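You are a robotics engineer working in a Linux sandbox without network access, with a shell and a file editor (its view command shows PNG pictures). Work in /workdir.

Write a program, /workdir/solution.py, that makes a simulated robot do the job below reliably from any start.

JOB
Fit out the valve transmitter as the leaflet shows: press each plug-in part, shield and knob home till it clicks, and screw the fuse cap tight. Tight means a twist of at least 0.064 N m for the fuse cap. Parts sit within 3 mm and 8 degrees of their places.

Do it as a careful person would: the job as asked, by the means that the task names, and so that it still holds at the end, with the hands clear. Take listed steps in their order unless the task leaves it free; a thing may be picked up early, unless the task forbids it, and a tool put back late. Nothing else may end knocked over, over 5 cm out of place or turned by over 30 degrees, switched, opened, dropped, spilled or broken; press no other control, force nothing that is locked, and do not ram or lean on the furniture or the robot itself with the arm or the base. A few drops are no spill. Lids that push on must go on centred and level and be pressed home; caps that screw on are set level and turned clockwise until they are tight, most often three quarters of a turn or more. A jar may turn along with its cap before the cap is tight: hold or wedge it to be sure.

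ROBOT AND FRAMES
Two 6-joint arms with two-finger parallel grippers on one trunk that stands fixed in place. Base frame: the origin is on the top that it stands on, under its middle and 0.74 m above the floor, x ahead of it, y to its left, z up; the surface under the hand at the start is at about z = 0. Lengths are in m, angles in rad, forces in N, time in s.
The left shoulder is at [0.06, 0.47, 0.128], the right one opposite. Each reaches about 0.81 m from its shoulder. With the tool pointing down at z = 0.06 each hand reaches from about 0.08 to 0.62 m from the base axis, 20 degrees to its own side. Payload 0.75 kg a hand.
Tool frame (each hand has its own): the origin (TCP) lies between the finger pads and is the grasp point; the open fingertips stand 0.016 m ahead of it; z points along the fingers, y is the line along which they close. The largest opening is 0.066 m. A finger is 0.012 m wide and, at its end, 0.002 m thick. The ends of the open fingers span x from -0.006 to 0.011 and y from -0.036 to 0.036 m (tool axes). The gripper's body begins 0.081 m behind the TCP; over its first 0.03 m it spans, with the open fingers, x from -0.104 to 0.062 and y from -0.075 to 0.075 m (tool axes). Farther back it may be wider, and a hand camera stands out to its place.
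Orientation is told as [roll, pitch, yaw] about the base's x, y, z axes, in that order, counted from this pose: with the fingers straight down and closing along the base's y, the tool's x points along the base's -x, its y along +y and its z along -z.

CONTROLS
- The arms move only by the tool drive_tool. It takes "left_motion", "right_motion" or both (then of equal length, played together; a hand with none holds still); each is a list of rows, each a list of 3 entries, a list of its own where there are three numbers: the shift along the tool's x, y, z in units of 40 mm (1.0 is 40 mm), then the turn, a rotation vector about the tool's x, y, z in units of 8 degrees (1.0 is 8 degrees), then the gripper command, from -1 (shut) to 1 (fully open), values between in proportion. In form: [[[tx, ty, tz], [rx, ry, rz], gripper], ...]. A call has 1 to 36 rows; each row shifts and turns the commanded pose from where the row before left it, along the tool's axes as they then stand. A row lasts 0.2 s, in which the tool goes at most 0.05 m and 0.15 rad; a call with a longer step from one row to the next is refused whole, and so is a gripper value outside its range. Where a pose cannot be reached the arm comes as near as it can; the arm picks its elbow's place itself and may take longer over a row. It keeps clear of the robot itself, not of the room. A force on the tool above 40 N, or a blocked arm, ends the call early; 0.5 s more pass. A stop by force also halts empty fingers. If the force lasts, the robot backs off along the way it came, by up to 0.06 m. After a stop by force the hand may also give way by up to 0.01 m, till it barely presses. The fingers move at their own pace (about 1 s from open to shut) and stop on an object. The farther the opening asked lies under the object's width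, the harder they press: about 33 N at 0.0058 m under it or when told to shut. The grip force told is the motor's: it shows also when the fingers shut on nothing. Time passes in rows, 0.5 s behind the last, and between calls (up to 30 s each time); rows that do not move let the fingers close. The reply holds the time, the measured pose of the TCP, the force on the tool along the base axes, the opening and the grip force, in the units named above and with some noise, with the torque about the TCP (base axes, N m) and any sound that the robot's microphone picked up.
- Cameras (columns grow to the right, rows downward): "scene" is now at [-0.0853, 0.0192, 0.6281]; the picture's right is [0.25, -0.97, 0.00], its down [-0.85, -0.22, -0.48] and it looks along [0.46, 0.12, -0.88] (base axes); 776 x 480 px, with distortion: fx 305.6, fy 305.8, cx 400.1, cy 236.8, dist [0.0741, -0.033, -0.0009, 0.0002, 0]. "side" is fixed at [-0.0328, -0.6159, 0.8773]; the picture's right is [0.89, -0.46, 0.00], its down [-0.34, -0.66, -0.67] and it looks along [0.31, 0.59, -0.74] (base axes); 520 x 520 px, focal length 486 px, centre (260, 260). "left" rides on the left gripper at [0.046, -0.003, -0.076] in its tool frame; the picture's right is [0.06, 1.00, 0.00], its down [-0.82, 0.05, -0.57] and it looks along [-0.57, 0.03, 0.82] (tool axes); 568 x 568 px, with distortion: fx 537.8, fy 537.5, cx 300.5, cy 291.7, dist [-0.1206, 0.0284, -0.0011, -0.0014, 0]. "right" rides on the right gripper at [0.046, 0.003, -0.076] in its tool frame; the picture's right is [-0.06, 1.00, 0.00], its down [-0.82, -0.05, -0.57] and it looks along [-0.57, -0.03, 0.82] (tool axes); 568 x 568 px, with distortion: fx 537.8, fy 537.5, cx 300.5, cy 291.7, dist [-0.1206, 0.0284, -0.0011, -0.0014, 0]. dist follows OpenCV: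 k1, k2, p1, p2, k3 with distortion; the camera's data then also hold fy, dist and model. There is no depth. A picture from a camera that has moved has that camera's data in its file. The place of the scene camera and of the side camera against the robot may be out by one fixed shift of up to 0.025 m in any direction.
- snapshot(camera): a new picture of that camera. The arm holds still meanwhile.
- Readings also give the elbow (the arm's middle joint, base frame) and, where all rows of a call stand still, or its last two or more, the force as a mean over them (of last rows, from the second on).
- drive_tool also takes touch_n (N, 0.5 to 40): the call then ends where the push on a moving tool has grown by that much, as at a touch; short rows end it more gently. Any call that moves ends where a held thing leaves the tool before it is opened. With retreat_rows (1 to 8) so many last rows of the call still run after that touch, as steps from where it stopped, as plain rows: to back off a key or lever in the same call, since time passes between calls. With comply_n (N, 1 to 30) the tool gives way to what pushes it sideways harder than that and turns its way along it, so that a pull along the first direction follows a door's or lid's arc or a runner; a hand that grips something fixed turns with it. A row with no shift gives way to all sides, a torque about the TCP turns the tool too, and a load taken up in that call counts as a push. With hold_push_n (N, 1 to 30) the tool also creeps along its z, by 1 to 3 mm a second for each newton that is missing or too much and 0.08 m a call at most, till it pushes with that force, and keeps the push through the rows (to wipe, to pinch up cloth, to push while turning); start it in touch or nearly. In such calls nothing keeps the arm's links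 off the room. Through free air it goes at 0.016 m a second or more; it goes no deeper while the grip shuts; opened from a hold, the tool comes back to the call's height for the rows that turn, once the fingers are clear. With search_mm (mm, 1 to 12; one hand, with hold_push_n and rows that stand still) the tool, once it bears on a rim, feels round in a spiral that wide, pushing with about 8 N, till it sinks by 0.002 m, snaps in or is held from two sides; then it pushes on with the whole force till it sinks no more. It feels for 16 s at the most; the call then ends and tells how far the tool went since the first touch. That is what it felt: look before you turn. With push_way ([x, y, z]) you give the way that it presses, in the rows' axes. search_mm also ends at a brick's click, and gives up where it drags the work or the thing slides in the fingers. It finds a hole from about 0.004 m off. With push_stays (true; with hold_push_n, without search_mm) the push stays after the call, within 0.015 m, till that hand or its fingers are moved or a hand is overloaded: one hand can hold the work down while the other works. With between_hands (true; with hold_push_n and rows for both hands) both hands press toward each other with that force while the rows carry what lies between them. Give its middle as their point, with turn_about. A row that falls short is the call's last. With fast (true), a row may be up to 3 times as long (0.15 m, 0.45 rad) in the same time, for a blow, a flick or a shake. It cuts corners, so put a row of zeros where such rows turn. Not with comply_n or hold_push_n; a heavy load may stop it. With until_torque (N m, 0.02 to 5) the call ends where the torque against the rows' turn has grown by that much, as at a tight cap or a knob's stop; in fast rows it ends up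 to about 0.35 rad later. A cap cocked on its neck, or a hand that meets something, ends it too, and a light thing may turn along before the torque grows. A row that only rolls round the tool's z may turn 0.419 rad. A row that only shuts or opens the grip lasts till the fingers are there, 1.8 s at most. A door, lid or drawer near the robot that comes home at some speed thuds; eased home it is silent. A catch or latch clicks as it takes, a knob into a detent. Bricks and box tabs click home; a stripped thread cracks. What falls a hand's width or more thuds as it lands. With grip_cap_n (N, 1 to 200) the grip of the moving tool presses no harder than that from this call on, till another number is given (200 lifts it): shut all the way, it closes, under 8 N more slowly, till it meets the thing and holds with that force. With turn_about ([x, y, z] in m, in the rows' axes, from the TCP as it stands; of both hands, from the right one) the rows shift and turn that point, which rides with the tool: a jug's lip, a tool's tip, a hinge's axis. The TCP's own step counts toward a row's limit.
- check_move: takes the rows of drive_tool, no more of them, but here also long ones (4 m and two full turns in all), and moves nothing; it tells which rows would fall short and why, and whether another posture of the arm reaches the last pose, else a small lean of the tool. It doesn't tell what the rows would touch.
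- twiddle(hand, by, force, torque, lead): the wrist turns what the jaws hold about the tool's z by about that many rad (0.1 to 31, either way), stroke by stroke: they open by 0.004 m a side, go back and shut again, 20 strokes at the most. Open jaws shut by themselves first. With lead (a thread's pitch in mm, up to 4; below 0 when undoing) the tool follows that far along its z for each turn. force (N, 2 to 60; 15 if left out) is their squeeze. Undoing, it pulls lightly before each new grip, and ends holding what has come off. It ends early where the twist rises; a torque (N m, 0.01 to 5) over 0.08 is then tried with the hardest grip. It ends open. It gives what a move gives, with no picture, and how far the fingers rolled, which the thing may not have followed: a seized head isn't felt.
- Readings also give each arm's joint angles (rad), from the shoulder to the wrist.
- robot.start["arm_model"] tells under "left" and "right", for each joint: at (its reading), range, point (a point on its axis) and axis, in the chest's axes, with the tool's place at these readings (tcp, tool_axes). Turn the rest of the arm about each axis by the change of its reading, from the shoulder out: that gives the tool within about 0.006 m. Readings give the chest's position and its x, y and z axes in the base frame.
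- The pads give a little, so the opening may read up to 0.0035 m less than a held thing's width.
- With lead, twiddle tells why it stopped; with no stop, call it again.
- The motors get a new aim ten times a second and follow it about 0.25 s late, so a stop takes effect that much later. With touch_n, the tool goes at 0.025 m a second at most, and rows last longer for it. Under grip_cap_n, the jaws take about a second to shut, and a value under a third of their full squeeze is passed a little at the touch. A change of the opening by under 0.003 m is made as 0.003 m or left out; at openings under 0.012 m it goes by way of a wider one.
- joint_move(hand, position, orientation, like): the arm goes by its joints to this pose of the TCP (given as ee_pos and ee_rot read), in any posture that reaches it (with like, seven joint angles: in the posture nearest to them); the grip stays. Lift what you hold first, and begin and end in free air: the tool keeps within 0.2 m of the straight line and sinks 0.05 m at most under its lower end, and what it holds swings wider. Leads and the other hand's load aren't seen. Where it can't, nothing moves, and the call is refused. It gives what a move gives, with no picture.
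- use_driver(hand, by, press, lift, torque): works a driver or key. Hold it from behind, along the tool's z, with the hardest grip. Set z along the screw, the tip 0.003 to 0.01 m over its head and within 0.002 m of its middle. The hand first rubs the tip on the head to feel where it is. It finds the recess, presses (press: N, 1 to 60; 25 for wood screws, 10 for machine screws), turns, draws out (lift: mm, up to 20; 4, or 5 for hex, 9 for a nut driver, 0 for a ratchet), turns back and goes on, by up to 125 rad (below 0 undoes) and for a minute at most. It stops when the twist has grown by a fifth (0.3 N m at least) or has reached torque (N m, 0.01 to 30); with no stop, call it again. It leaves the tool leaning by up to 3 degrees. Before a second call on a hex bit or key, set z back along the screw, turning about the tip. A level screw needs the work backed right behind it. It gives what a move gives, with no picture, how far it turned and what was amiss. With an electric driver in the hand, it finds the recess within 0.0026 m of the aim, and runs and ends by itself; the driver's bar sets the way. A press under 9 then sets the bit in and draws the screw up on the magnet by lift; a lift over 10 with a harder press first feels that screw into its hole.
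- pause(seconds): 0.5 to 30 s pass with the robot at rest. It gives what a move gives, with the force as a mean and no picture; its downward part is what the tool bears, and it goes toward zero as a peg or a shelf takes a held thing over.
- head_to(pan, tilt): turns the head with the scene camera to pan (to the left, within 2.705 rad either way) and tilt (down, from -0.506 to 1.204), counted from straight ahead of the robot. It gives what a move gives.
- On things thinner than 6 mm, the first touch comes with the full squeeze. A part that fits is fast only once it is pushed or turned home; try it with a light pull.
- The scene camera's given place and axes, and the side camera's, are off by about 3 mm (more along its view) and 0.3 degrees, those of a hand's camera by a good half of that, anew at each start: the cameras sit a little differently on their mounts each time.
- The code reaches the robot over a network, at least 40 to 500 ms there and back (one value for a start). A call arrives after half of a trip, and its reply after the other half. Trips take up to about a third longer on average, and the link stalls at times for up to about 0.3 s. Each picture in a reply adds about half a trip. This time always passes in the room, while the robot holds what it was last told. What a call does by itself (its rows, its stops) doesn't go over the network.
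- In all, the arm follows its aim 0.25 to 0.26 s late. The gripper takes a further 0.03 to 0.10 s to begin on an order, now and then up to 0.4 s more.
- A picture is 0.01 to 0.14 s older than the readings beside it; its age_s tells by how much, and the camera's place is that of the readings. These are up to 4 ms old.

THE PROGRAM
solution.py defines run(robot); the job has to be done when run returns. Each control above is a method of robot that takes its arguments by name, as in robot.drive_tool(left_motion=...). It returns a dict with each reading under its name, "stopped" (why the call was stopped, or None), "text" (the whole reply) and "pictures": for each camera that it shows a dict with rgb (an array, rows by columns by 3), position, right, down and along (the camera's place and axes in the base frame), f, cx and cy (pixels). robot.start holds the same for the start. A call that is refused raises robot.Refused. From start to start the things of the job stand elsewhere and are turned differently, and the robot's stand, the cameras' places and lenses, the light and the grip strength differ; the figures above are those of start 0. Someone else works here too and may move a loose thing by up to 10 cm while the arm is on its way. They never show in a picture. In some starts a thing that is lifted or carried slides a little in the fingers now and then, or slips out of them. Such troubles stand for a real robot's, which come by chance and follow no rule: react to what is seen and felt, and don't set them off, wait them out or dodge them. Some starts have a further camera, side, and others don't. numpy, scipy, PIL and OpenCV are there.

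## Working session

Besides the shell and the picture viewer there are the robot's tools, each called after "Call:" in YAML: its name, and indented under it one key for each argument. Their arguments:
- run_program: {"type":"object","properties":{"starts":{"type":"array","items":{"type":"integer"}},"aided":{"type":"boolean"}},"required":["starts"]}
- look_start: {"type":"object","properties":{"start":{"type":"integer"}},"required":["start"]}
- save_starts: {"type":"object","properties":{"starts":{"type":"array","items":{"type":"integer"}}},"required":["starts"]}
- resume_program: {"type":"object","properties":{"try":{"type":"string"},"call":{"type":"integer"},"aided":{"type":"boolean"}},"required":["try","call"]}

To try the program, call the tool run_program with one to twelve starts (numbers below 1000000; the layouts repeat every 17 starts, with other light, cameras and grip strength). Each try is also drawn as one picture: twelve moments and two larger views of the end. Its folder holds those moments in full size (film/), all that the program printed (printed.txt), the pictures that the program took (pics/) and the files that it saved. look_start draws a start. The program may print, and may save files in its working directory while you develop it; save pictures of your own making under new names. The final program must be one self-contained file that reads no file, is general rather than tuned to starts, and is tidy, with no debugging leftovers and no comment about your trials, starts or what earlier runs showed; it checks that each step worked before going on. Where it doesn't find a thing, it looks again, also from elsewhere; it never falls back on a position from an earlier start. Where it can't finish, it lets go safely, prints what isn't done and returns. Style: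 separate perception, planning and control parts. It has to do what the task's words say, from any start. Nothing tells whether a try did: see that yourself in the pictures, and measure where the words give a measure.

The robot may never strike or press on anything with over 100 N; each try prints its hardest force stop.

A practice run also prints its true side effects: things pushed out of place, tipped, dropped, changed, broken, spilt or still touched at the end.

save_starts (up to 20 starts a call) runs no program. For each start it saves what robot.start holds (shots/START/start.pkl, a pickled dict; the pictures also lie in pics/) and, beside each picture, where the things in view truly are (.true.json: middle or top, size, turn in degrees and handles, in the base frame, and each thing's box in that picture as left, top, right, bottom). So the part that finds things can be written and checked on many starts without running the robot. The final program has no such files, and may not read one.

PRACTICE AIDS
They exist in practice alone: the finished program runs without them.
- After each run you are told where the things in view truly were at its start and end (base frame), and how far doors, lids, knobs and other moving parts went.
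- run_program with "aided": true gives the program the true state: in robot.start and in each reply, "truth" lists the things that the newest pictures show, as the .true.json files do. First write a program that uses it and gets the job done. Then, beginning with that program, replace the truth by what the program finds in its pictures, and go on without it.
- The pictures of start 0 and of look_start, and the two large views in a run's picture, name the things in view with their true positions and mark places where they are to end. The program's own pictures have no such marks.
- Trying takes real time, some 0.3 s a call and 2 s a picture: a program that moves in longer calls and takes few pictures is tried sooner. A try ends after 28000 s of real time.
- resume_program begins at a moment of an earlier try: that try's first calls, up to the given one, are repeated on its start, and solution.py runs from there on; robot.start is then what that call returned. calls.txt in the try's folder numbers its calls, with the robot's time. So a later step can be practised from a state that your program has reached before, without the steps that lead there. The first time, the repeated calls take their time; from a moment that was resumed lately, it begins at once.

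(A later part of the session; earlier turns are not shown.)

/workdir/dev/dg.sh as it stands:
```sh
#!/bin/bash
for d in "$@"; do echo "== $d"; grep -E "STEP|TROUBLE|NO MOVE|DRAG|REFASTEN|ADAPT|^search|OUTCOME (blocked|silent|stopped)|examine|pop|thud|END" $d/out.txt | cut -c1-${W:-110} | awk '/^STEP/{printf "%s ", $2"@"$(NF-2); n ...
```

Call:
run_program:
  starts: [119,134,135,137,139,140,141,143]
  aided: true

```text
start 119: the program ran to its end; ended at 2193 s after 1054 calls; force stops 0; side effects: none; picture: runs/047_start119/film.png
truly, at the start (base frame, m): anode cooler middle [0.233, 0.463, 0.009], turned -68.0 degrees; anode cooler middle [0.364, 0.475, 0.009], turned 40.0 degrees; cartridge fuse middle [0.209, -0.063, 0.019], turned -1.0 degrees; output valve middle [0.466, 0.317, 0.021], turned 21.0 degrees; output valve middle [0.225, 0.368, 0.018], turned -106.0 degrees; tank coil middle [0.481, 0.246, 0.015], turned 177.0 degrees; antenna relay middle [0.312, 0.423, 0.014], turned 89.0 degrees; small valve middle [0.565, -0.373, 0.01], turned 108.0 degrees; valve shield middle [0.484, -0.22, 0.016], turned 55.0 degrees; small valve middle [0.488, -0.096, 0.01], turned 81.0 degrees; valve shield middle [0.129, -0.13, 0.016], turned 157.0 degrees; small valve middle [0.129, -0.25, 0.01], turned 45.0 degrees; valve shield middle [0.395, -0.261, 0.016], turned -80.0 degrees; red crystal middle [0.336, -0.416, 0.005], turned -82.0 degrees; yellow crystal middle [0.194, -0.167, 0.005], turned -97.0 degrees; blue crystal middle [0.432, -0.157, 0.005], turned 110.0 degrees
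truly, at the end (base frame, m): anode cooler middle [0.404, 0.058, 0.153], turned 37.0 degrees; anode cooler middle [0.404, -0.008, 0.153], turned 83.0 degrees; output valve middle [0.404, 0.058, 0.102], turned 68.0 degrees; output valve middle [0.404, -0.008, 0.102], turned 72.0 degrees; tank coil middle [0.404, -0.074, 0.084], turned 83.0 degrees; antenna relay middle [0.336, 0.112, 0.072], turned 180.0 degrees; small valve middle [0.342, 0.058, 0.077], turned -138.0 degrees; valve shield middle [0.342, 0.058, 0.08], turned 170.0 degrees; valve shield middle [0.342, 0.0, 0.08], turned 0.0 degrees; small valve middle [0.342, 0.0, 0.077], turned -138.0 degrees; valve shield middle [0.342, -0.058, 0.08], turned -139.0 degrees; red crystal middle [0.286, 0.158, 0.064], turned 89.0 degrees; yellow crystal middle [0.286, 0.108, 0.064], turned -90.0 degrees; blue crystal middle [0.286, 0.058, 0.064], turned -89.0 degrees; fuse cap middle [0.336, 0.164, 0.081], turned 152.0 degrees; tuning knob middle [0.284, -0.01, 0.065], turned -50.0 degrees

start 134: the program ran to its end; ended at 2447 s after 1016 calls; force stops 0; side effects: none; picture: runs/047_start134/film.png
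truly, at the start (base frame, m): anode cooler middle [0.209, 0.354, 0.009], turned 175.0 degrees; anode cooler middle [0.297, 0.389, 0.009], turned 93.0 degrees; cartridge fuse middle [0.424, -0.325, 0.019], turned 20.0 degrees; output valve middle [0.207, 0.042, 0.018], turned 23.0 degrees; output valve middle [0.111, 0.143, 0.018], turned -119.0 degrees; tank coil middle [0.477, 0.214, 0.015], turned -84.0 degrees; antenna relay middle [0.465, 0.354, 0.014], turned -105.0 degrees; small valve middle [0.204, -0.302, 0.01], turned 23.0 degrees; valve shield middle [0.445, -0.503, 0.016], turned 33.0 degrees; small valve middle [0.183, -0.122, 0.01], turned 160.0 degrees; valve shield middle [0.083, -0.179, 0.016], turned -107.0 degrees; small valve middle [0.527, -0.426, 0.01], turned -60.0 degrees; valve shield middle [0.392, -0.398, 0.016], turned 86.0 degrees; red crystal middle [0.465, -0.371, 0.005], turned 65.0 degrees; yellow crystal middle [0.462, -0.272, 0.005], turned -99.0 degrees; blue crystal middle [0.287, -0.482, 0.005], turned -7.0 degrees
truly, at the end (base frame, m): anode cooler middle [0.404, 0.008, 0.153], turned -51.0 degrees; anode cooler middle [0.404, -0.058, 0.153], turned 123.0 degrees; cartridge fuse middle [0.336, 0.114, 0.069], turned -9.0 degrees; output valve middle [0.404, -0.058, 0.102], turned -147.0 degrees; output valve middle [0.404, 0.008, 0.102], turned 79.0 degrees; tank coil middle [0.404, -0.124, 0.084], turned -172.0 degrees; antenna relay middle [0.336, 0.062, 0.072], turned 180.0 degrees; small valve middle [0.342, -0.05, 0.077], turned -139.0 degrees; valve shield middle [0.342, 0.008, 0.08], turned -128.0 degrees; small valve middle [0.342, -0.108, 0.077], turned -142.0 degrees; valve shield middle [0.342, -0.05, 0.08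], turned -21.0 degrees; small valve middle [0.342, 0.008, 0.077], turned -139.0 degrees; valve shield middle [0.342, -0.108, 0.08], turned -165.0 degrees; red crystal middle [0.286, 0.108, 0.064], turned 90.0 degrees; yellow crystal middle [0.286, 0.058, 0.064], turned -90.0 degrees; blue crystal middle [0.286, 0.008, 0.064], turned -90.0 degrees
Trying again: the fingers do not get down to the shield.
Trying again: the shield has slipped out of the fingers.

start 135: the program ran to its end; ended at 3249 s after 1368 calls; force stops 4, the hardest at 41 N; side effects: none; picture: runs/047_start135/film.png
truly, at the start (base frame, m): anode cooler middle [0.486, 0.212, 0.009], turned 150.0 degrees; anode cooler middle [0.386, 0.487, 0.009], turned -107.0 degrees; cartridge fuse middle [0.435, -0.486, 0.019], turned 52.0 degrees; output valve middle [0.247, 0.334, 0.018], turned 170.0 degrees; output valve middle [0.523, 0.341, 0.018], turned -19.0 degrees; tank coil middle [0.109, 0.195, 0.015], turned -69.0 degrees; antenna relay middle [0.38, 0.425, 0.014], turned 143.0 degrees; small valve middle [0.501, -0.473, 0.01], turned 12.0 degrees; valve shield middle [0.118, -0.093, 0.016], turned -100.0 degrees; small valve middle [0.484, -0.027, 0.01], turned 75.0 degrees; valve shield middle [0.141, -0.252, 0.016], turned -109.0 degrees; small valve middle [0.521, -0.249, 0.01], turned -123.0 degrees; valve shield middle [0.207, -0.239, 0.016], turned 88.0 degrees; red crystal middle [0.44, -0.379, 0.005], turned 81.0 degrees; yellow crystal middle [0.215, 0.028, 0.005], turned -89.0 degrees; blue crystal middle [0.433, -0.205, 0.005], turned -141.0 degrees
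truly, at the end (base frame, m): anode cooler middle [0.404, -0.058, 0.153], turned 178.0 degrees; anode cooler middle [0.404, 0.008, 0.153], turned 116.0 degrees; cartridge fuse middle [0.336, 0.114, 0.069], turned -143.0 degrees; output valve middle [0.404, -0.058, 0.102], turned 101.0 degrees; output valve middle [0.404, 0.008, 0.102], turned 49.0 degrees; tank coil middle [0.404, -0.124, 0.084], turned 135.0 degrees; antenna relay middle [0.336, 0.062, 0.072], turned 180.0 degrees; small valve middle [0.342, -0.05, 0.077], turned -137.0 degrees; valve shield middle [0.342, 0.008, 0.08], turned -134.0 degrees; small valve middle [0.342, 0.008, 0.077], turned -100.0 degrees; valve shield middle [0.342, -0.05, 0.08], turned -150.0 degrees; small valve middle [0.342, -0.108, 0.077], turned -87.0 degrees; valve shield middle [0.342, -0.108, 0.08], turned -136.0 degrees; red crystal middle [0.286, 0.108, 0.064], turned 90.0 degrees; yellow crystal middle [0.286, 0.058, 0.064], turned 90.0 degrees; blue crystal middle [0.286, 0.008, 0.064], turned -90.0 degrees
Trying again: the fingers do not get down to the shield.

start 137: the program ran to its end; ended at 2242 s after 1099 calls; force stops 0; side effects: none; picture: runs/047_start137/film.png
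truly, at the start (base frame, m): anode cooler middle [0.155, 0.091, 0.009], turned -124.0 degrees; anode cooler middle [0.297, 0.44, 0.009], turned -73.0 degrees; cartridge fuse middle [0.255, -0.497, 0.019], turned -92.0 degrees; output valve middle [0.492, 0.13, 0.018], turned 34.0 degrees; output valve middle [0.482, 0.279, 0.018], turned 102.0 degrees; tank coil middle [0.202, 0.315, 0.015], turned 167.0 degrees; antenna relay middle [0.49, 0.058, 0.014], turned -40.0 degrees; small valve middle [0.474, -0.471, 0.01], turned 149.0 degrees; valve shield middle [0.496, -0.022, 0.016], turned -171.0 degrees; small valve middle [0.418, -0.315, 0.01], turned 175.0 degrees; valve shield middle [0.152, -0.092, 0.016], turned 117.0 degrees; small valve middle [0.176, -0.195, 0.01], turned 161.0 degrees; valve shield middle [0.507, -0.292, 0.016], turned 82.0 degrees; red crystal middle [0.297, -0.502, 0.005], turned 8.0 degrees; yellow crystal middle [0.189, -0.468, 0.005], turned 82.0 degrees; blue crystal middle [0.167, -0.315, 0.005], turned -92.0 degrees
truly, at the end (base frame, m): anode cooler middle [0.404, 0.008, 0.153], turned -49.0 degrees; anode cooler middle [0.404, -0.058, 0.153], turned 2.0 degrees; cartridge fuse middle [0.336, 0.114, 0.069], turned 104.0 degrees; output valve middle [0.404, 0.008, 0.102], turned 69.0 degrees; output valve middle [0.404, -0.058, 0.102], turned 117.0 degrees; tank coil middle [0.404, -0.124, 0.084], turned 97.0 degrees; antenna relay middle [0.336, 0.062, 0.072], turned 180.0 degrees; small valve middle [0.342, 0.008, 0.077], turned -123.0 degrees; valve shield middle [0.342, 0.008, 0.08], turned 175.0 degrees; small valve middle [0.342, -0.05, 0.077], turned -138.0 degrees; valve shield middle [0.342, -0.05, 0.08], turned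 119.0 degrees; small valve middle [0.342, -0.108, 0.077], turned -73.0 degrees; valve shield middle [0.342, -0.108, 0.08], turned -135.0 degrees; red crystal middle [0.286, 0.108, 0.064], turned 90.0 degrees; yellow crystal middle [0.286, 0.058, 0.064], turned -90.0 degrees; blue crystal middle [0.286, 0.008, 0.064], turned -90.0 degrees
Trying again: the coil has been moved.

start 139: the program ran to its end; ended at 2093 s after 1045 calls; force stops 0; side effects: none; picture: runs/047_start139/film.png
truly, at the start (base frame, m): anode cooler middle [0.185, 0.23, 0.009], turned 105.0 degrees; anode cooler middle [0.54, 0.455, 0.009], turned 179.0 degrees; cartridge fuse middle [0.1, -0.244, 0.019], turned 165.0 degrees; output valve middle [0.495, 0.183, 0.018], turned -11.0 degrees; output valve middle [0.15, 0.076, 0.018], turned -19.0 degrees; tank coil middle [0.256, 0.367, 0.015], turned 96.0 degrees; antenna relay middle [0.178, 0.357, 0.014], turned 62.0 degrees; small valve middle [0.142, -0.182, 0.01], turned 17.0 degrees; valve shield middle [0.392, -0.276, 0.016], turned -13.0 degrees; small valve middle [0.388, -0.458, 0.01], turned 111.0 degrees; valve shield middle [0.524, -0.363, 0.016], turned -126.0 degrees; small valve middle [0.296, -0.448, 0.01], turned 66.0 degrees; valve shield middle [0.409, -0.204, 0.016], turned 81.0 degrees; red crystal middle [0.505, -0.015, 0.005], turned 18.0 degrees; yellow crystal middle [0.507, -0.135, 0.005], turned -31.0 degrees; blue crystal middle [0.399, -0.403, 0.005], turned -7.0 degrees
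truly, at the end (base frame, m): anode cooler middle [0.404, 0.008, 0.153], turned 179.0 degrees; anode cooler middle [0.404, -0.058, 0.153], turned 60.0 degrees; cartridge fuse middle [0.336, 0.114, 0.069], turned 90.0 degrees; output valve middle [0.404, -0.058, 0.102], turned 131.0 degrees; output valve middle [0.404, 0.008, 0.102], turned 170.0 degrees; tank coil middle [0.404, -0.124, 0.084], turned 83.0 degrees; antenna relay middle [0.336, 0.062, 0.072], turned 180.0 degrees; small valve middle [0.342, -0.108, 0.077], turned -96.0 degrees; valve shield middle [0.342, 0.008, 0.08], turned 163.0 degrees; small valve middle [0.342, -0.05, 0.077], turned -139.0 degrees; valve shield middle [0.342, -0.05, 0.08], turned 171.0 degrees; small valve middle [0.342, 0.008, 0.077], turned -138.0 degrees; valve shield middle [0.342, -0.108, 0.08], turned -138.0 degrees; red crystal middle [0.286, 0.108, 0.064], turned -90.0 degrees; yellow crystal middle [0.286, 0.058, 0.064], turned -89.0 degrees; blue crystal middle [0.286, 0.008, 0.064], turned 90.0 degrees

start 140: the program ran to its end; ended at 2312 s after 1107 calls; force stops 0; side effects: none; picture: runs/047_start140/film.png
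truly, at the start (base frame, m): anode cooler middle [0.388, 0.266, 0.009], turned -55.0 degrees; anode cooler middle [0.123, 0.346, 0.009], turned 68.0 degrees; cartridge fuse middle [0.2, -0.262, 0.019], turned -118.0 degrees; output valve middle [0.454, 0.239, 0.018], turned 2.0 degrees; output valve middle [0.478, 0.356, 0.018], turned -37.0 degrees; tank coil middle [0.443, 0.053, 0.015], turned -178.0 degrees; antenna relay middle [0.138, 0.214, 0.014], turned -97.0 degrees; small valve middle [0.347, -0.143, 0.01], turned 2.0 degrees; valve shield middle [0.453, -0.037, 0.016], turned -93.0 degrees; small valve middle [0.279, -0.333, 0.011], turned 100.0 degrees; valve shield middle [0.366, -0.3, 0.016], turned -140.0 degrees; small valve middle [0.441, -0.199, 0.01], turned 89.0 degrees; valve shield middle [0.475, -0.416, 0.016], turned -76.0 degrees; red crystal middle [0.146, -0.085, 0.005], turned -175.0 degrees; yellow crystal middle [0.417, -0.409, 0.005], turned 6.0 degrees; blue crystal middle [0.455, -0.108, 0.005], turned -54.0 degrees
truly, at the end (base frame, m): anode cooler middle [0.354, 0.058, 0.153], turned 17.0 degrees; anode cooler middle [0.354, -0.008, 0.153], turned -143.0 degrees; cartridge fuse middle [0.286, 0.164, 0.069], turned 136.0 degrees; output valve middle [0.354, 0.058, 0.102], turned 27.0 degrees; output valve middle [0.354, -0.008, 0.102], turned 28.0 degrees; tank coil middle [0.354, -0.074, 0.084], turned 68.0 degrees; antenna relay middle [0.286, 0.112, 0.072], turned 90.0 degrees; small valve middle [0.292, 0.0, 0.077], turned -93.0 degrees; valve shield middle [0.292, 0.058, 0.08], turned -127.0 degrees; valve shield middle [0.292, 0.0, 0.08], turned -76.0 degrees; valve shield middle [0.292, -0.058, 0.08], turned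 -136.0 degrees; red crystal middle [0.236, 0.158, 0.064], turned -89.0 degrees; yellow crystal middle [0.236, 0.108, 0.064], turned -90.0 degrees; blue crystal middle [0.236, 0.058, 0.064], turned -90.0 degrees; fuse cap middle [0.286, 0.164, 0.081], turned -146.0 degrees; tuning knob middle [0.234, -0.072, 0.065], turned 165.0 degrees
Trying again: the output valve has slipped out of the fingers.

start 141: the program ran to its end; ended at 1888 s after 602 calls; force stops 0; side effects: none; picture: runs/047_start141/film.png
truly, at the start (base frame, m): anode cooler middle [0.131, 0.15, 0.009], turned -34.0 degrees; anode cooler middle [0.02, 0.346, 0.009], turned -140.0 degrees; cartridge fuse middle [0.432, -0.273, 0.019], turned -145.0 degrees; output valve middle [0.14, 0.211, 0.019], turned 82.0 degrees; output valve middle [0.235, 0.477, 0.018], turned -127.0 degrees; tank coil middle [0.564, 0.348, 0.015], turned 7.0 degrees; antenna relay middle [0.435, 0.085, 0.014], turned -169.0 degrees; small valve middle [0.41, -0.321, 0.01], turned 101.0 degrees; valve shield middle [0.381, -0.21, 0.016], turned -71.0 degrees; small valve middle [0.327, -0.353, 0.01], turned -175.0 degrees; valve shield middle [0.27, -0.343, 0.016], turned -101.0 degrees; small valve middle [0.279, -0.442, 0.01], turned -85.0 degrees; valve shield middle [0.392, -0.414, 0.016], turned -6.0 degrees; red crystal middle [0.136, -0.349, 0.005], turned -173.0 degrees; yellow crystal middle [0.151, -0.214, 0.005], turned -137.0 degrees; blue crystal middle [0.343, -0.272, 0.005], turned -104.0 degrees
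truly, at the end (base frame, m): anode cooler middle [0.354, -0.008, 0.153], turned 27.0 degrees; anode cooler middle [-0.021, 0.333, 0.009], turned -164.0 degrees; cartridge fuse middle [0.432, -0.273, 0.019], turned -145.0 degrees; output valve middle [0.354, -0.008, 0.102], turned 76.0 degrees; output valve middle [0.354, 0.058, 0.102], turned 56.0 degrees; tank coil middle [0.354, -0.074, 0.084], turned 83.0 degrees; antenna relay middle [0.435, 0.085, 0.014], turned -169.0 degrees; small valve middle [0.41, -0.321, 0.01], turned 101.0 degrees; valve shield middle [0.381, -0.21, 0.016], turned -71.0 degrees; small valve middle [0.327, -0.353, 0.01], turned -175.0 degrees; valve shield middle [0.27, -0.343, 0.016], turned -101.0 degrees; small valve middle [0.279, -0.442, 0.01], turned -85.0 degrees; valve shield middle [0.392, -0.414, 0.016], turned -6.0 degrees; red crystal middle [0.136, -0.349, 0.005], turned -173.0 degrees; yellow crystal middle [0.151, -0.214, 0.005], turned -137.0 degrees; blue crystal middle [0.343, -0.272, 0.005], turned -104.0 degrees
Trying again: the left arm does not get through.
Trying again: the left arm does not get through.
Trying again: the left arm does not get through.
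Stopped: the cooler could not be fitted.
Not done: cooler, small valve, small valve, small valve, shield, shield, shield, relay, fuse, fuse cap, red crystal, yellow crystal, blue crystal, knob, knob

start 143: the program ran to its end; ended at 2261 s after 1113 calls; force stops 1, the hardest at 40 N; side effects: none; picture: runs/047_start143/film.png
truly, at the start (base frame, m): anode cooler middle [0.193, 0.178, 0.009], turned -111.0 degrees; anode cooler middle [0.593, 0.359, 0.009], turned -121.0 degrees; cartridge fuse middle [0.262, -0.468, 0.019], turned 165.0 degrees; output valve middle [0.488, 0.125, 0.018], turned -31.0 degrees; output valve middle [0.179, 0.001, 0.018], turned 17.0 degrees; tank coil middle [0.131, 0.261, 0.015], turned -173.0 degrees; antenna relay middle [0.516, 0.402, 0.014], turned 135.0 degrees; small valve middle [0.494, -0.251, 0.01], turned -154.0 degrees; valve shield middle [0.425, -0.234, 0.016], turned -110.0 degrees; small valve middle [0.53, -0.342, 0.01], turned 113.0 degrees; valve shield middle [0.147, -0.296, 0.016], turned 89.0 degrees; small valve middle [0.344, -0.432, 0.01], turned 2.0 degrees; valve shield middle [0.491, -0.108, 0.016], turned 57.0 degrees; red crystal middle [0.384, -0.357, 0.005], turned -50.0 degrees; yellow crystal middle [0.143, -0.193, 0.005], turned -105.0 degrees; blue crystal middle [0.464, -0.451, 0.005], turned 93.0 degrees
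truly, at the end (base frame, m): anode cooler middle [0.403, -0.058, 0.153], turned -50.0 degrees; anode cooler middle [0.404, 0.008, 0.153], turned -138.0 degrees; cartridge fuse middle [0.336, 0.114, 0.069], turned -15.0 degrees; output valve middle [0.404, 0.008, 0.102], turned 78.0 degrees; output valve middle [0.404, -0.058, 0.102], turned -124.0 degrees; tank coil middle [0.404, -0.124, 0.084], turned 90.0 degrees; antenna relay middle [0.336, 0.062, 0.072], turned 180.0 degrees; small valve middle [0.342, -0.108, 0.077], turned -82.0 degrees; valve shield middle [0.342, 0.008, 0.08], turned 179.0 degrees; small valve middle [0.342, -0.05, 0.077], turned -139.0 degrees; valve shield middle [0.342, -0.05, 0.08], turned -13.0 degrees; small valve middle [0.342, 0.008, 0.077], turned -138.0 degrees; valve shield middle [0.342, -0.108, 0.08], turned -104.0 degrees; red crystal middle [0.286, 0.108, 0.064], turned 90.0 degrees; yellow crystal middle [0.286, 0.058, 0.064], turned -90.0 degrees; blue crystal middle [0.286, 0.008, 0.064], turned -90.0 degrees
Trying again: the red crystal has slipped out of the fingers.
```

```bash
cd /workdir && ls runs | tail -12 && W=160 dev/dg.sh runs/047_start141 | sed 's/  */ /g' | head -60; wc -l src/*.py
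```

```text
043_start131
043_start132
043_start133
045_start133
047_start119
047_start134
047_start135
047_start137
047_start139
047_start140
047_start141
047_start143
== runs/047_start141
search None 47 {} [('output valve', 'lying', 1.05), ('output valve', 'lying', 0.98), ('coil', 'lying', 1.05), ('shield', 'lying', 1.22), ('shield', 'lying', 1.1
0@#107 examine coil 1.069 2
1@#138 2@#171 3@#229 4@#254 DRAG cooler left [-22.6 -22.6 0. ] [[ -7.8 72.1 -68.8 1.9]
 examine cooler 0.941 2
DRAG cooler left [-22.6 -22.6 0. ] [[ 4.5 -63.5 -77.1 0.4]
 examine cooler 1.022 2
DRAG cooler left [ -0. -32. 0.] [[ 48.9 -40.9 -77. -2.5]
 examine cooler 0.0 0
 examine cooler 1.065 2
search [-0. 0.3 0. ] 2 {} [('shield', 'lying', 1.22), ('shield', 'lying', 1.19), ('shield', 'lying', 1.03), ('relay', 'lying', 0.89), ('fuse cap', 'standing'
DRAG cooler left [ -0. -32. 0.] [[ -2. 62.9 -77.7 -3. ]
TROUBLE the left arm does not get through
DRAG cooler left [ -0. -32. 0.] [[-28.6 59.8 -74.9 -2.5]
TROUBLE the left arm does not get through
DRAG cooler left [ -0. -32. 0.] [[ 15.7 -60.8 -77.8 -2.6]
TROUBLE the left arm does not get through
DRAG cooler left [ -0. -32. 0.] [[ 53.2 -33. -78. -2.3]
 examine cooler 0.0 0
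 examine cooler 0.0 0
search [-0. 0.3 0. ] 2 {'cooler': 1} [('shield', 'lying', 1.22), ('shield', 'lying', 1.19), ('shield', 'lying', 1.03), ('relay', 'lying', 0.89), ('fuse cap',
 examine cooler 0.997 2
search [-0. 0.3 0. ] 2 {} [('shield', 'lying', 1.22), ('shield', 'lying', 1.19), ('shield', 'lying', 1.03), ('relay', 'lying', 0.89), ('fuse cap', 'standing'
NO MOVE
search None 31 {'cooler': 1} [('shield', 'lying', 1.15), ('shield', 'lying', 1.15), ('shield', 'lying', 0.77), ('relay', 'lying', 1.09), ('fuse cap', 'standing'
search None 31 {'cooler': 1} [('shield', 'lying', 1.14), ('shield', 'lying', 1.13), ('shield', 'lying', 0.78), ('relay', 'lying', 1.11), ('fuse cap', 'standing'
search None 31 {} [('shield', 'lying', 1.15), ('shield', 'lying', 1.15), ('shield', 'lying', 0.79), ('relay', 'lying', 1.1), ('fuse cap', 'standing', 0.8), ('sm
NO MOVE
search None 31 {} [('shield', 'lying', 1.17), ('shield', 'lying', 1.13), ('shield', 'lying', 0.8), ('relay', 'lying', 1.06), ('fuse cap', 'standing', 0.79), ('s
NO MOVE
END #602 1888.0 rss 730 cpu 976
   122 src/a_geometry.py
   131 src/b_robot.py
   104 src/c_outline.py
   103 src/d_chassis.py
   239 src/e_parts.py
   197 src/f_vision.py
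   129 src/h_calibration.py
   379 src/i_detect.py
   119 src/j_hold.py
    93 src/k_bench.py
   164 src/m_paths.py
   100 src/n_views.py
   182 src/o_grasps.py
   285 src/p_routes.py
   193 src/r_arm.py
   225 src/t_crew.py
   377 src/u_handle.py
    76 src/v_cap.py
   119 src/w_job.py
  3337 total
```

```bash
cd /workdir && cat src/p_routes.py
```

```text
# ======================================================================
# Planning: which part to move, with which hand, and where to
# ======================================================================

PARKED = {"left": np.array([0.0, -0.35, 1.55, 0, 1.7, 0]), "right": np.array([-0.3, -0.35, 1.55, 0, 1.7, 0])}
MOVE_COST = 7.0
AWKWARD, TOO_AWKWARD = 9.0, 14.0
NUDGE_LENGTH, MOST_NUDGES, TIGHT_PUSH = 0.032, 7, 20.0
STANDS_ALONE = ("shield", "cooler", "fuse cap", "knob")


@dataclass
class Move:
    """One part taken up by one arm and put down again; cost is that of its whole way to its seat."""
    part: Part
    side: str
    grasp: np.ndarray
    width: float
    start: Stance
    place: Place
    end: Stance
    cost: float
    pick_cost: float


@dataclass
class Nudge:
    """One part pushed along the table by the shut fingertips, or by one of the open fingers."""
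    part: Part
    side: str
    tool: np.ndarray
    opening: float
    run: np.ndarray
    cost: float


class Planner:
    def __init__(self, bench):
        self.bench = bench
        self.open_seats = leaflet_steps()
        self.setbacks = []      # (side, tool pose) pairs at which something went wrong
        self.nudges = Counter()
        self.brought_out = []   # parts that were moved so that their ends could be seen

    def spaces(self, without=(), filled=()):
        """Each arm's free space, leaving out some parts, and as it will be once some seats are filled."""
        calibration = self.bench.calibration
        solids = self.bench.solids(without)
        solids += [solid for seat in filled for solid in part_solids(KINDS[seat.kind], seat.pose(self.bench.chassis))]
        return [FreeSpace(calibration.kinematics[side], calibration.offsets[side], 0.0, solids, PARKED[OTHER_SIDE[side]])
                for side in SIDES]

    def accesses(self, spaces, kind, place):
        return [Access(space, kind, place, grasps_of(kind.name), self.setbacks) for space in spaces]

    def seat_place(self, seat):
        lowest = seat.depth + 0.002 if KINDS[seat.kind].pins or seat.kind == "fuse" else 0.002
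        return Place(seat.pose(self.bench.chassis), "fitted", seat.lift, lowest, seat=seat)

    def present_place(self, part):
        if part.seat:
            return replace(self.seat_place(part.seat), pose=part.pose, slant=0.3)
        return Place(part.pose, part.posture, 0.016 * (part.posture == "racked"), slant=0.55)

    def free_spots(self, part, count=9):
        """Well spread spots on the table with room all round."""
        bench = self.bench
        points = bench.open_table(0.02)
        solids = bench.solids([part]) + STAND_SOLIDS
        room = np.min([solid.distance(points) for solid in solids], axis=0) - (part.kind.height / 2 + part.kind.pins) * MM
        reach = np.min([np.linalg.norm((points - SHOULDER[side])[:, :2], axis=1) for side in SIDES], axis=0)
        merit = np.minimum(room, 0.05) - 0.1 * np.abs(reach - 0.33)
        merit[(room < 0.015) | (reach < 0.2) | (points[:, X] < 0.1) | (np.abs(points[:, Y]) > 0.53)] = -1
        spots = []
        while len(spots) < count and merit.max() > -1:
            spots.append(points[merit.argmax()] * (1, 1, 0))
            merit[np.linalg.norm((points - spots[-1])[:, :2], axis=1) < 0.11] = -1
        return spots

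    def resting_places(self, part):
        """Where a part can be put down to be taken up in another way."""
        kind, bench, places = part.kind, self.bench, []
        for spot in self.free_spots(part):
            places += [Place(shift(*spot) @ spin(Z, turn) @ resting_pose(kind, "lying"), "lying", cost=0.5)
                       for turn in np.arange(12) * 30 * DEG]
            if kind.name in STANDS_ALONE:
                places.append(Place(shift(*spot), "standing", cost=0.5))
        others = [other for other in bench.parts if other is not part]
        for x, y, rim in RACK_HOLES.get(kind.name, ()):
            pose = bench.chassis @ shift(x * MM, y * MM, (RACK_FLOOR + kind.pins) * MM)
            if all(other.solids()[0].distance(pose[:3, 3]) > max(kind.half) * MM + 0.008 for other in others):
                depth = (rim - RACK_FLOOR) * MM
                turns = [0] if kind.is_round else np.arange(0, 360 / len(like_turns(kind)), 15) * DEG
                places += [Place(pose @ spin(Z, turn), "racked", depth, depth + (2 - kind.pins) * MM, 4.0) for turn in turns]
        return places

    def route(self, part, seat, places=(), filled=None):
        """The first move on the best way to a seat, if need be by way of the places; None if there is no way.

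        With `filled`, the seats that will be taken by then, the part only goes to one of the places for now.
        """
        kind, grasps, spaces = part.kind, grasps_of(part.kind.name), self.spaces([part])
        goal = self.seat_place(seat)
        source = self.accesses(spaces, kind, self.present_place(part))
        stops = [self.accesses(spaces if filled is None else self.spaces([part], filled), kind, goal)]
        stops += [self.accesses(spaces, kind, place) for place in places]
        places = [goal, *places]
        for own, final in zip(source, stops[0]):
            own.check(np.isfinite(final.costs) if len(places) == 1 else None)
            final.check(np.isfinite(own.costs) if len(places) == 1 else None)
        taking = np.array([access.costs for access in source]) + grasps.costs + MOVE_COST
        while True:
            at = np.array([[access.costs for access in stop] for stop in stops])
            extra = np.array([place.cost for place in places])
            onward = np.r_[0, np.full(len(places) - 1, np.inf)]
            putting = at + np.where(np.arange(len(places))[:, None, None] == 0, grasps.press_costs, 0)
            for _ in range(3):
                holding = (putting + onward[:, None, None]).min(0)
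                onward[1:] = ((at + grasps.costs + holding).min((1, 2)) + MOVE_COST + extra)[1:]
            ending = putting + onward[:, None, None]
            first = taking + ending[(filled is not None):].min(0, initial=np.inf)
            if not np.isfinite(first.min()):
                return None
            arm, grasp = np.unravel_index(first.argmin(), first.shape)
            legs = [((filled is not None) + ending[(filled is not None):, arm, grasp].argmin(), arm, grasp)]
            used = [stops[legs[0][0]][arm]]
            while legs[-1][0] != 0 and len(legs) < 5:
                stop = legs[-1][0]
                next_arm, next_grasp = np.unravel_index((at[stop] + grasps.costs + ending.min(0)).argmin(), first.shape)
                legs.append((ending[:, next_arm, next_grasp].argmin(), next_arm, next_grasp))
                used += [stops[stop][next_arm], stops[legs[-1][0]][next_arm]]
            unchecked = [access for access in used if not access.checked]
            if not unchecked:
                return Move(part, SIDES[arm], grasps.poses[grasp], grasps.widths[grasp], source[arm].stance(grasp),
                            places[legs[0][0]], used[0].stance(grasp), first.min(), taking[arm, grasp] - MOVE_COST)
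            for access in set(unchecked):
                access.check()

    def redirect(self, move, grasp, places):
        """The move as it has to be if the part is really held in this grasp, to the best of the places; or None."""
        grasps = Grasps(grasp[None], np.array([move.width]), np.zeros(1), np.zeros(1))
        space = self.spaces([move.part])[SIDES.index(move.side)]
        options = [(Access(space, move.part.kind, place, grasps, self.setbacks), place) for place in places]
        for access, _ in options:
            access.check()
        options = [(access, place) for access, place in options if np.isfinite(access.costs[0])]
        if not options:
            return None
        access, place = min(options, key=lambda option: option[0].costs[0] + option[1].cost)
        return replace(move, grasp=grasp, place=place, end=access.stance(0))

    def way_to_table(self, move, grasp):
        """As redirect, to anywhere on the table, and from as little above it as will do."""
        places = [place for place in self.resting_places(move.part) if place.posture != "racked"]
        raised = ([replace(place, pose=shift(z=drop) @ place.pose, slant=0.3) for place in places]
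                  for drop in (0, 0.004, 0.01, 0.02))
        return next(filter(None, (self.redirect(move, grasp, choice) for choice in raised)), None)

    def pick_cost(self, part, without=(), filled=(), moved=(0, 0, 0)):
        """How awkward it is at best to take a part up, if need be once it is moved by so much."""
        place = replace(self.present_place(part), pose=shift(*moved) @ self.present_place(part).pose)
        accesses = self.accesses(self.spaces([part, *without], filled), part.kind, place)
        for access in accesses:
            access.check()
        return min((access.costs + access.grasps.costs).min() for access in accesses)

    def pressing(self, part):
        """The side and the tool pose for pressing on top of a part; None if neither arm gets there."""
        presses = presses_of(part.kind)
        accesses = [Access(space, part.kind, Place(part.pose, part.posture), presses) for space in self.spaces([part])]
        for access in accesses:
            access.check()
        costs = np.array([access.costs + presses.costs for access in accesses])
        arm, press = np.unravel_index(costs.argmin(), costs.shape)
        if not np.isfinite(costs.min()):
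            return None
        return SIDES[arm], accesses[arm].stance(press).pose @ presses.poses[press]

    def seats_for(self, part):
        """The open seats at which a part is to be tried next."""
        seats = [seat for seat in self.open_seats if seat.kind == part.kind.name]
        if part.kind.name not in PAIRED:
            return seats[:1]
        return [seat for seat in seats if part.misfits[seat] == min(part.misfits[other] for other in seats)]

    def put_aside(self, part):
        """A move that takes a part to somewhere from where it can be fitted when its turn comes."""
        turn = [seat.kind for seat in self.open_seats].index(part.kind.name)
        return self.route(part, self.open_seats[turn], self.resting_places(part), self.open_seats[:turn])

    def push_costs(self, spaces, tools, run, opening):
        """How badly it suits to set the fingers down at each of the tool poses and push; above TIGHT_PUSH if not at all."""
        before, after = spaces
        gaps, guard_gaps = np.full(len(tools), 0.003), np.full(len(tools), 0.009)
        for space, step in ((before, 0 * UP), (after, run), (before, 0.015 * UP), (before, 0.03 * UP), (after, run + 0.03 * UP)):
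            left = np.flatnonzero(gaps > -0.006)
            q = space.kinematics.joints(shift(*step) @ tools[left])
            gaps[left] = np.min([gaps[left], space.clearance(q, opening), space.joint_room(q) / 12], axis=0)
            guard_gaps[left] = np.minimum(guard_gaps[left], space.guard_gap(np.nan_to_num(q)))
        costs = 6 - 700 * gaps - 400 * guard_gaps + 0.5 * tools[:, Z, Z] + setback_costs(before.side, tools, self.setbacks)
        return costs + TIGHT_PUSH * (gaps < LEAST_GAP)

    def ways_to_push(self, part, run):
        """For each arm and fingertip, the best way to push a part by this much that a narrowing search finds."""
        random, (least, most) = np.random.default_rng(0), TOUCH_RANGE
        for spaces, aside in itertools.product(zip(self.spaces(), self.spaces([part])), (0, -1, 1)):
            choices, opening = random.uniform(least, most, (4000, 6)), abs(aside) * FULL_OPENING
            for spread in (0.12, 0.07, 0.04, 0.02):
                tools = touches_of(part, run, choices, aside)
                costs = self.push_costs(spaces, tools, run, opening) + choices[:, :3] ** 2 @ (3, 1e4, 8)
                best = np.argsort(costs)[:16]
                choices = np.clip(random.normal(np.repeat(choices[best], 30, 0), spread * np.minimum(most - least, 2)), least, most)
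            if costs.min() < TIGHT_PUSH:
                yield Nudge(part, spaces[0].side, tools[best[0]], opening, run, costs.min())

    def outlook(self, part, run):
        """How badly a part is placed for taking it up after a push, or after a few more that go the same way."""
        balls, solids = part_balls(part.kind, part.pose), self.bench.solids([part]) + STAND_SOLIDS
        shares = np.array([0, 0.3, 1, 1.5, 2, 2.5, 3, 3.5, 4])
        gaps = gap_to_solids(balls[:, :3] + shares[:, None, None] * run, balls[:, 3], solids, np.ones(len(shares)))
        free = shares[np.minimum.accumulate(gaps) > min(gaps[0], 0.004) - 0.001].max()
        awkward = 2 * TOO_AWKWARD
        for pushes in range(1, int(free) + 1):
            if awkward > AWKWARD + 3 * pushes:
                awkward = min(awkward, self.pick_cost(part, moved=0.8 * pushes * run) + 4 * (pushes - 1))
        return awkward / 3 - 30 * gaps[1:3].sum() if free >= 1 else np.inf

    def nudge(self, part):
        """A way to push a part to where it is easier to take up; None if there is none."""
        self.nudges[part.kind.name] += 1
        if part.posture == "racked" or self.nudges[part.kind.name] > MOST_NUDGES:
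            return None
        runs = NUDGE_LENGTH * spin(Z, np.arange(16) * np.pi / 8)[:, :3, X]
        outlooks = [self.outlook(part, run) for run in runs]
        best, least = None, np.inf
        for index in np.argsort(outlooks):
            for nudge in self.ways_to_push(part, runs[index]) if outlooks[index] + 1.5 < least else ():
                if outlooks[index] + nudge.cost < least:
                    best, least = nudge, outlooks[index] + nudge.cost
        return best

    def make_room(self, part):
        """A move that takes away a neighbour which keeps the hand from a part, or else a nudge of the part itself."""
        others = [other for other in self.bench.loose_parts() if other is not part]
        others.sort(key=lambda other: other.solids()[0].distance(part.middle))
        count = next((count for count in range(4) if self.pick_cost(part, others[:count]) < TOO_AWKWARD), None)
        if count == 0:
            return None
        return next(filter(None, map(self.put_aside, others[:count or 0][::-1])), None) or self.nudge(part)

    def rescue(self, move):
        """A move that gets a part away before the given move would shut it in."""
        loose = self.bench.loose_parts()
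        for part in loose:
            if part is not move.part and np.linalg.norm((part.middle - move.end.pose[:3, 3])[:2]) < 0.2:
                later = self.pick_cost(part, loose, [move.place.seat])
                if later > AWKWARD and self.pick_cost(part, loose) <= later - 3:
                    rescue = self.make_room(part) or self.put_aside(part)
                    if rescue:
                        return rescue
        return None

    def bring_out(self, part):
        """A move that lays a part in the open, if its foot cannot be told from its top where it lies now."""
        if part.posture != "lying" or part.kind.marks is None or part.certainty > 0.1 or part in self.brought_out:
            return None
        self.brought_out.append(part)
        return self.put_aside(part)

    def next_move(self):
        """The next move towards the leaflet's first open step; None if there is none."""
        for part in self.bench.loose_parts():
            if part.seat or self.bench.is_on_deck(part):
                return self.put_aside(part)
        parts = [part for part in self.bench.loose_parts() if part.kind.name == self.open_seats[0].kind]
        pairs = [(part, self.seats_for(part)[0]) for part in parts]
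        moves = [self.route(part, seat) for part, seat in pairs]
        if min((move.cost for move in moves if move), default=np.inf) > 2 * MOVE_COST + AWKWARD:
            moves = [self.route(part, seat, self.resting_places(part)) for part, seat in pairs]
        move = min(filter(None, moves), key=lambda candidate: candidate.cost, default=None)
        if move is None or move.pick_cost > TOO_AWKWARD:
            return next(filter(None, map(self.make_room, parts)), move)
        return move.place.seat and (self.bring_out(move.part) or self.rescue(move)) or move
```

```bash
cd /workdir && cut -c1-260 runs/047_start141/out.txt | sed 's/  */ /g' | sed -n '1,200p' | grep -n -A60 "DRAG" | head -110
```

```text
(no output)
```

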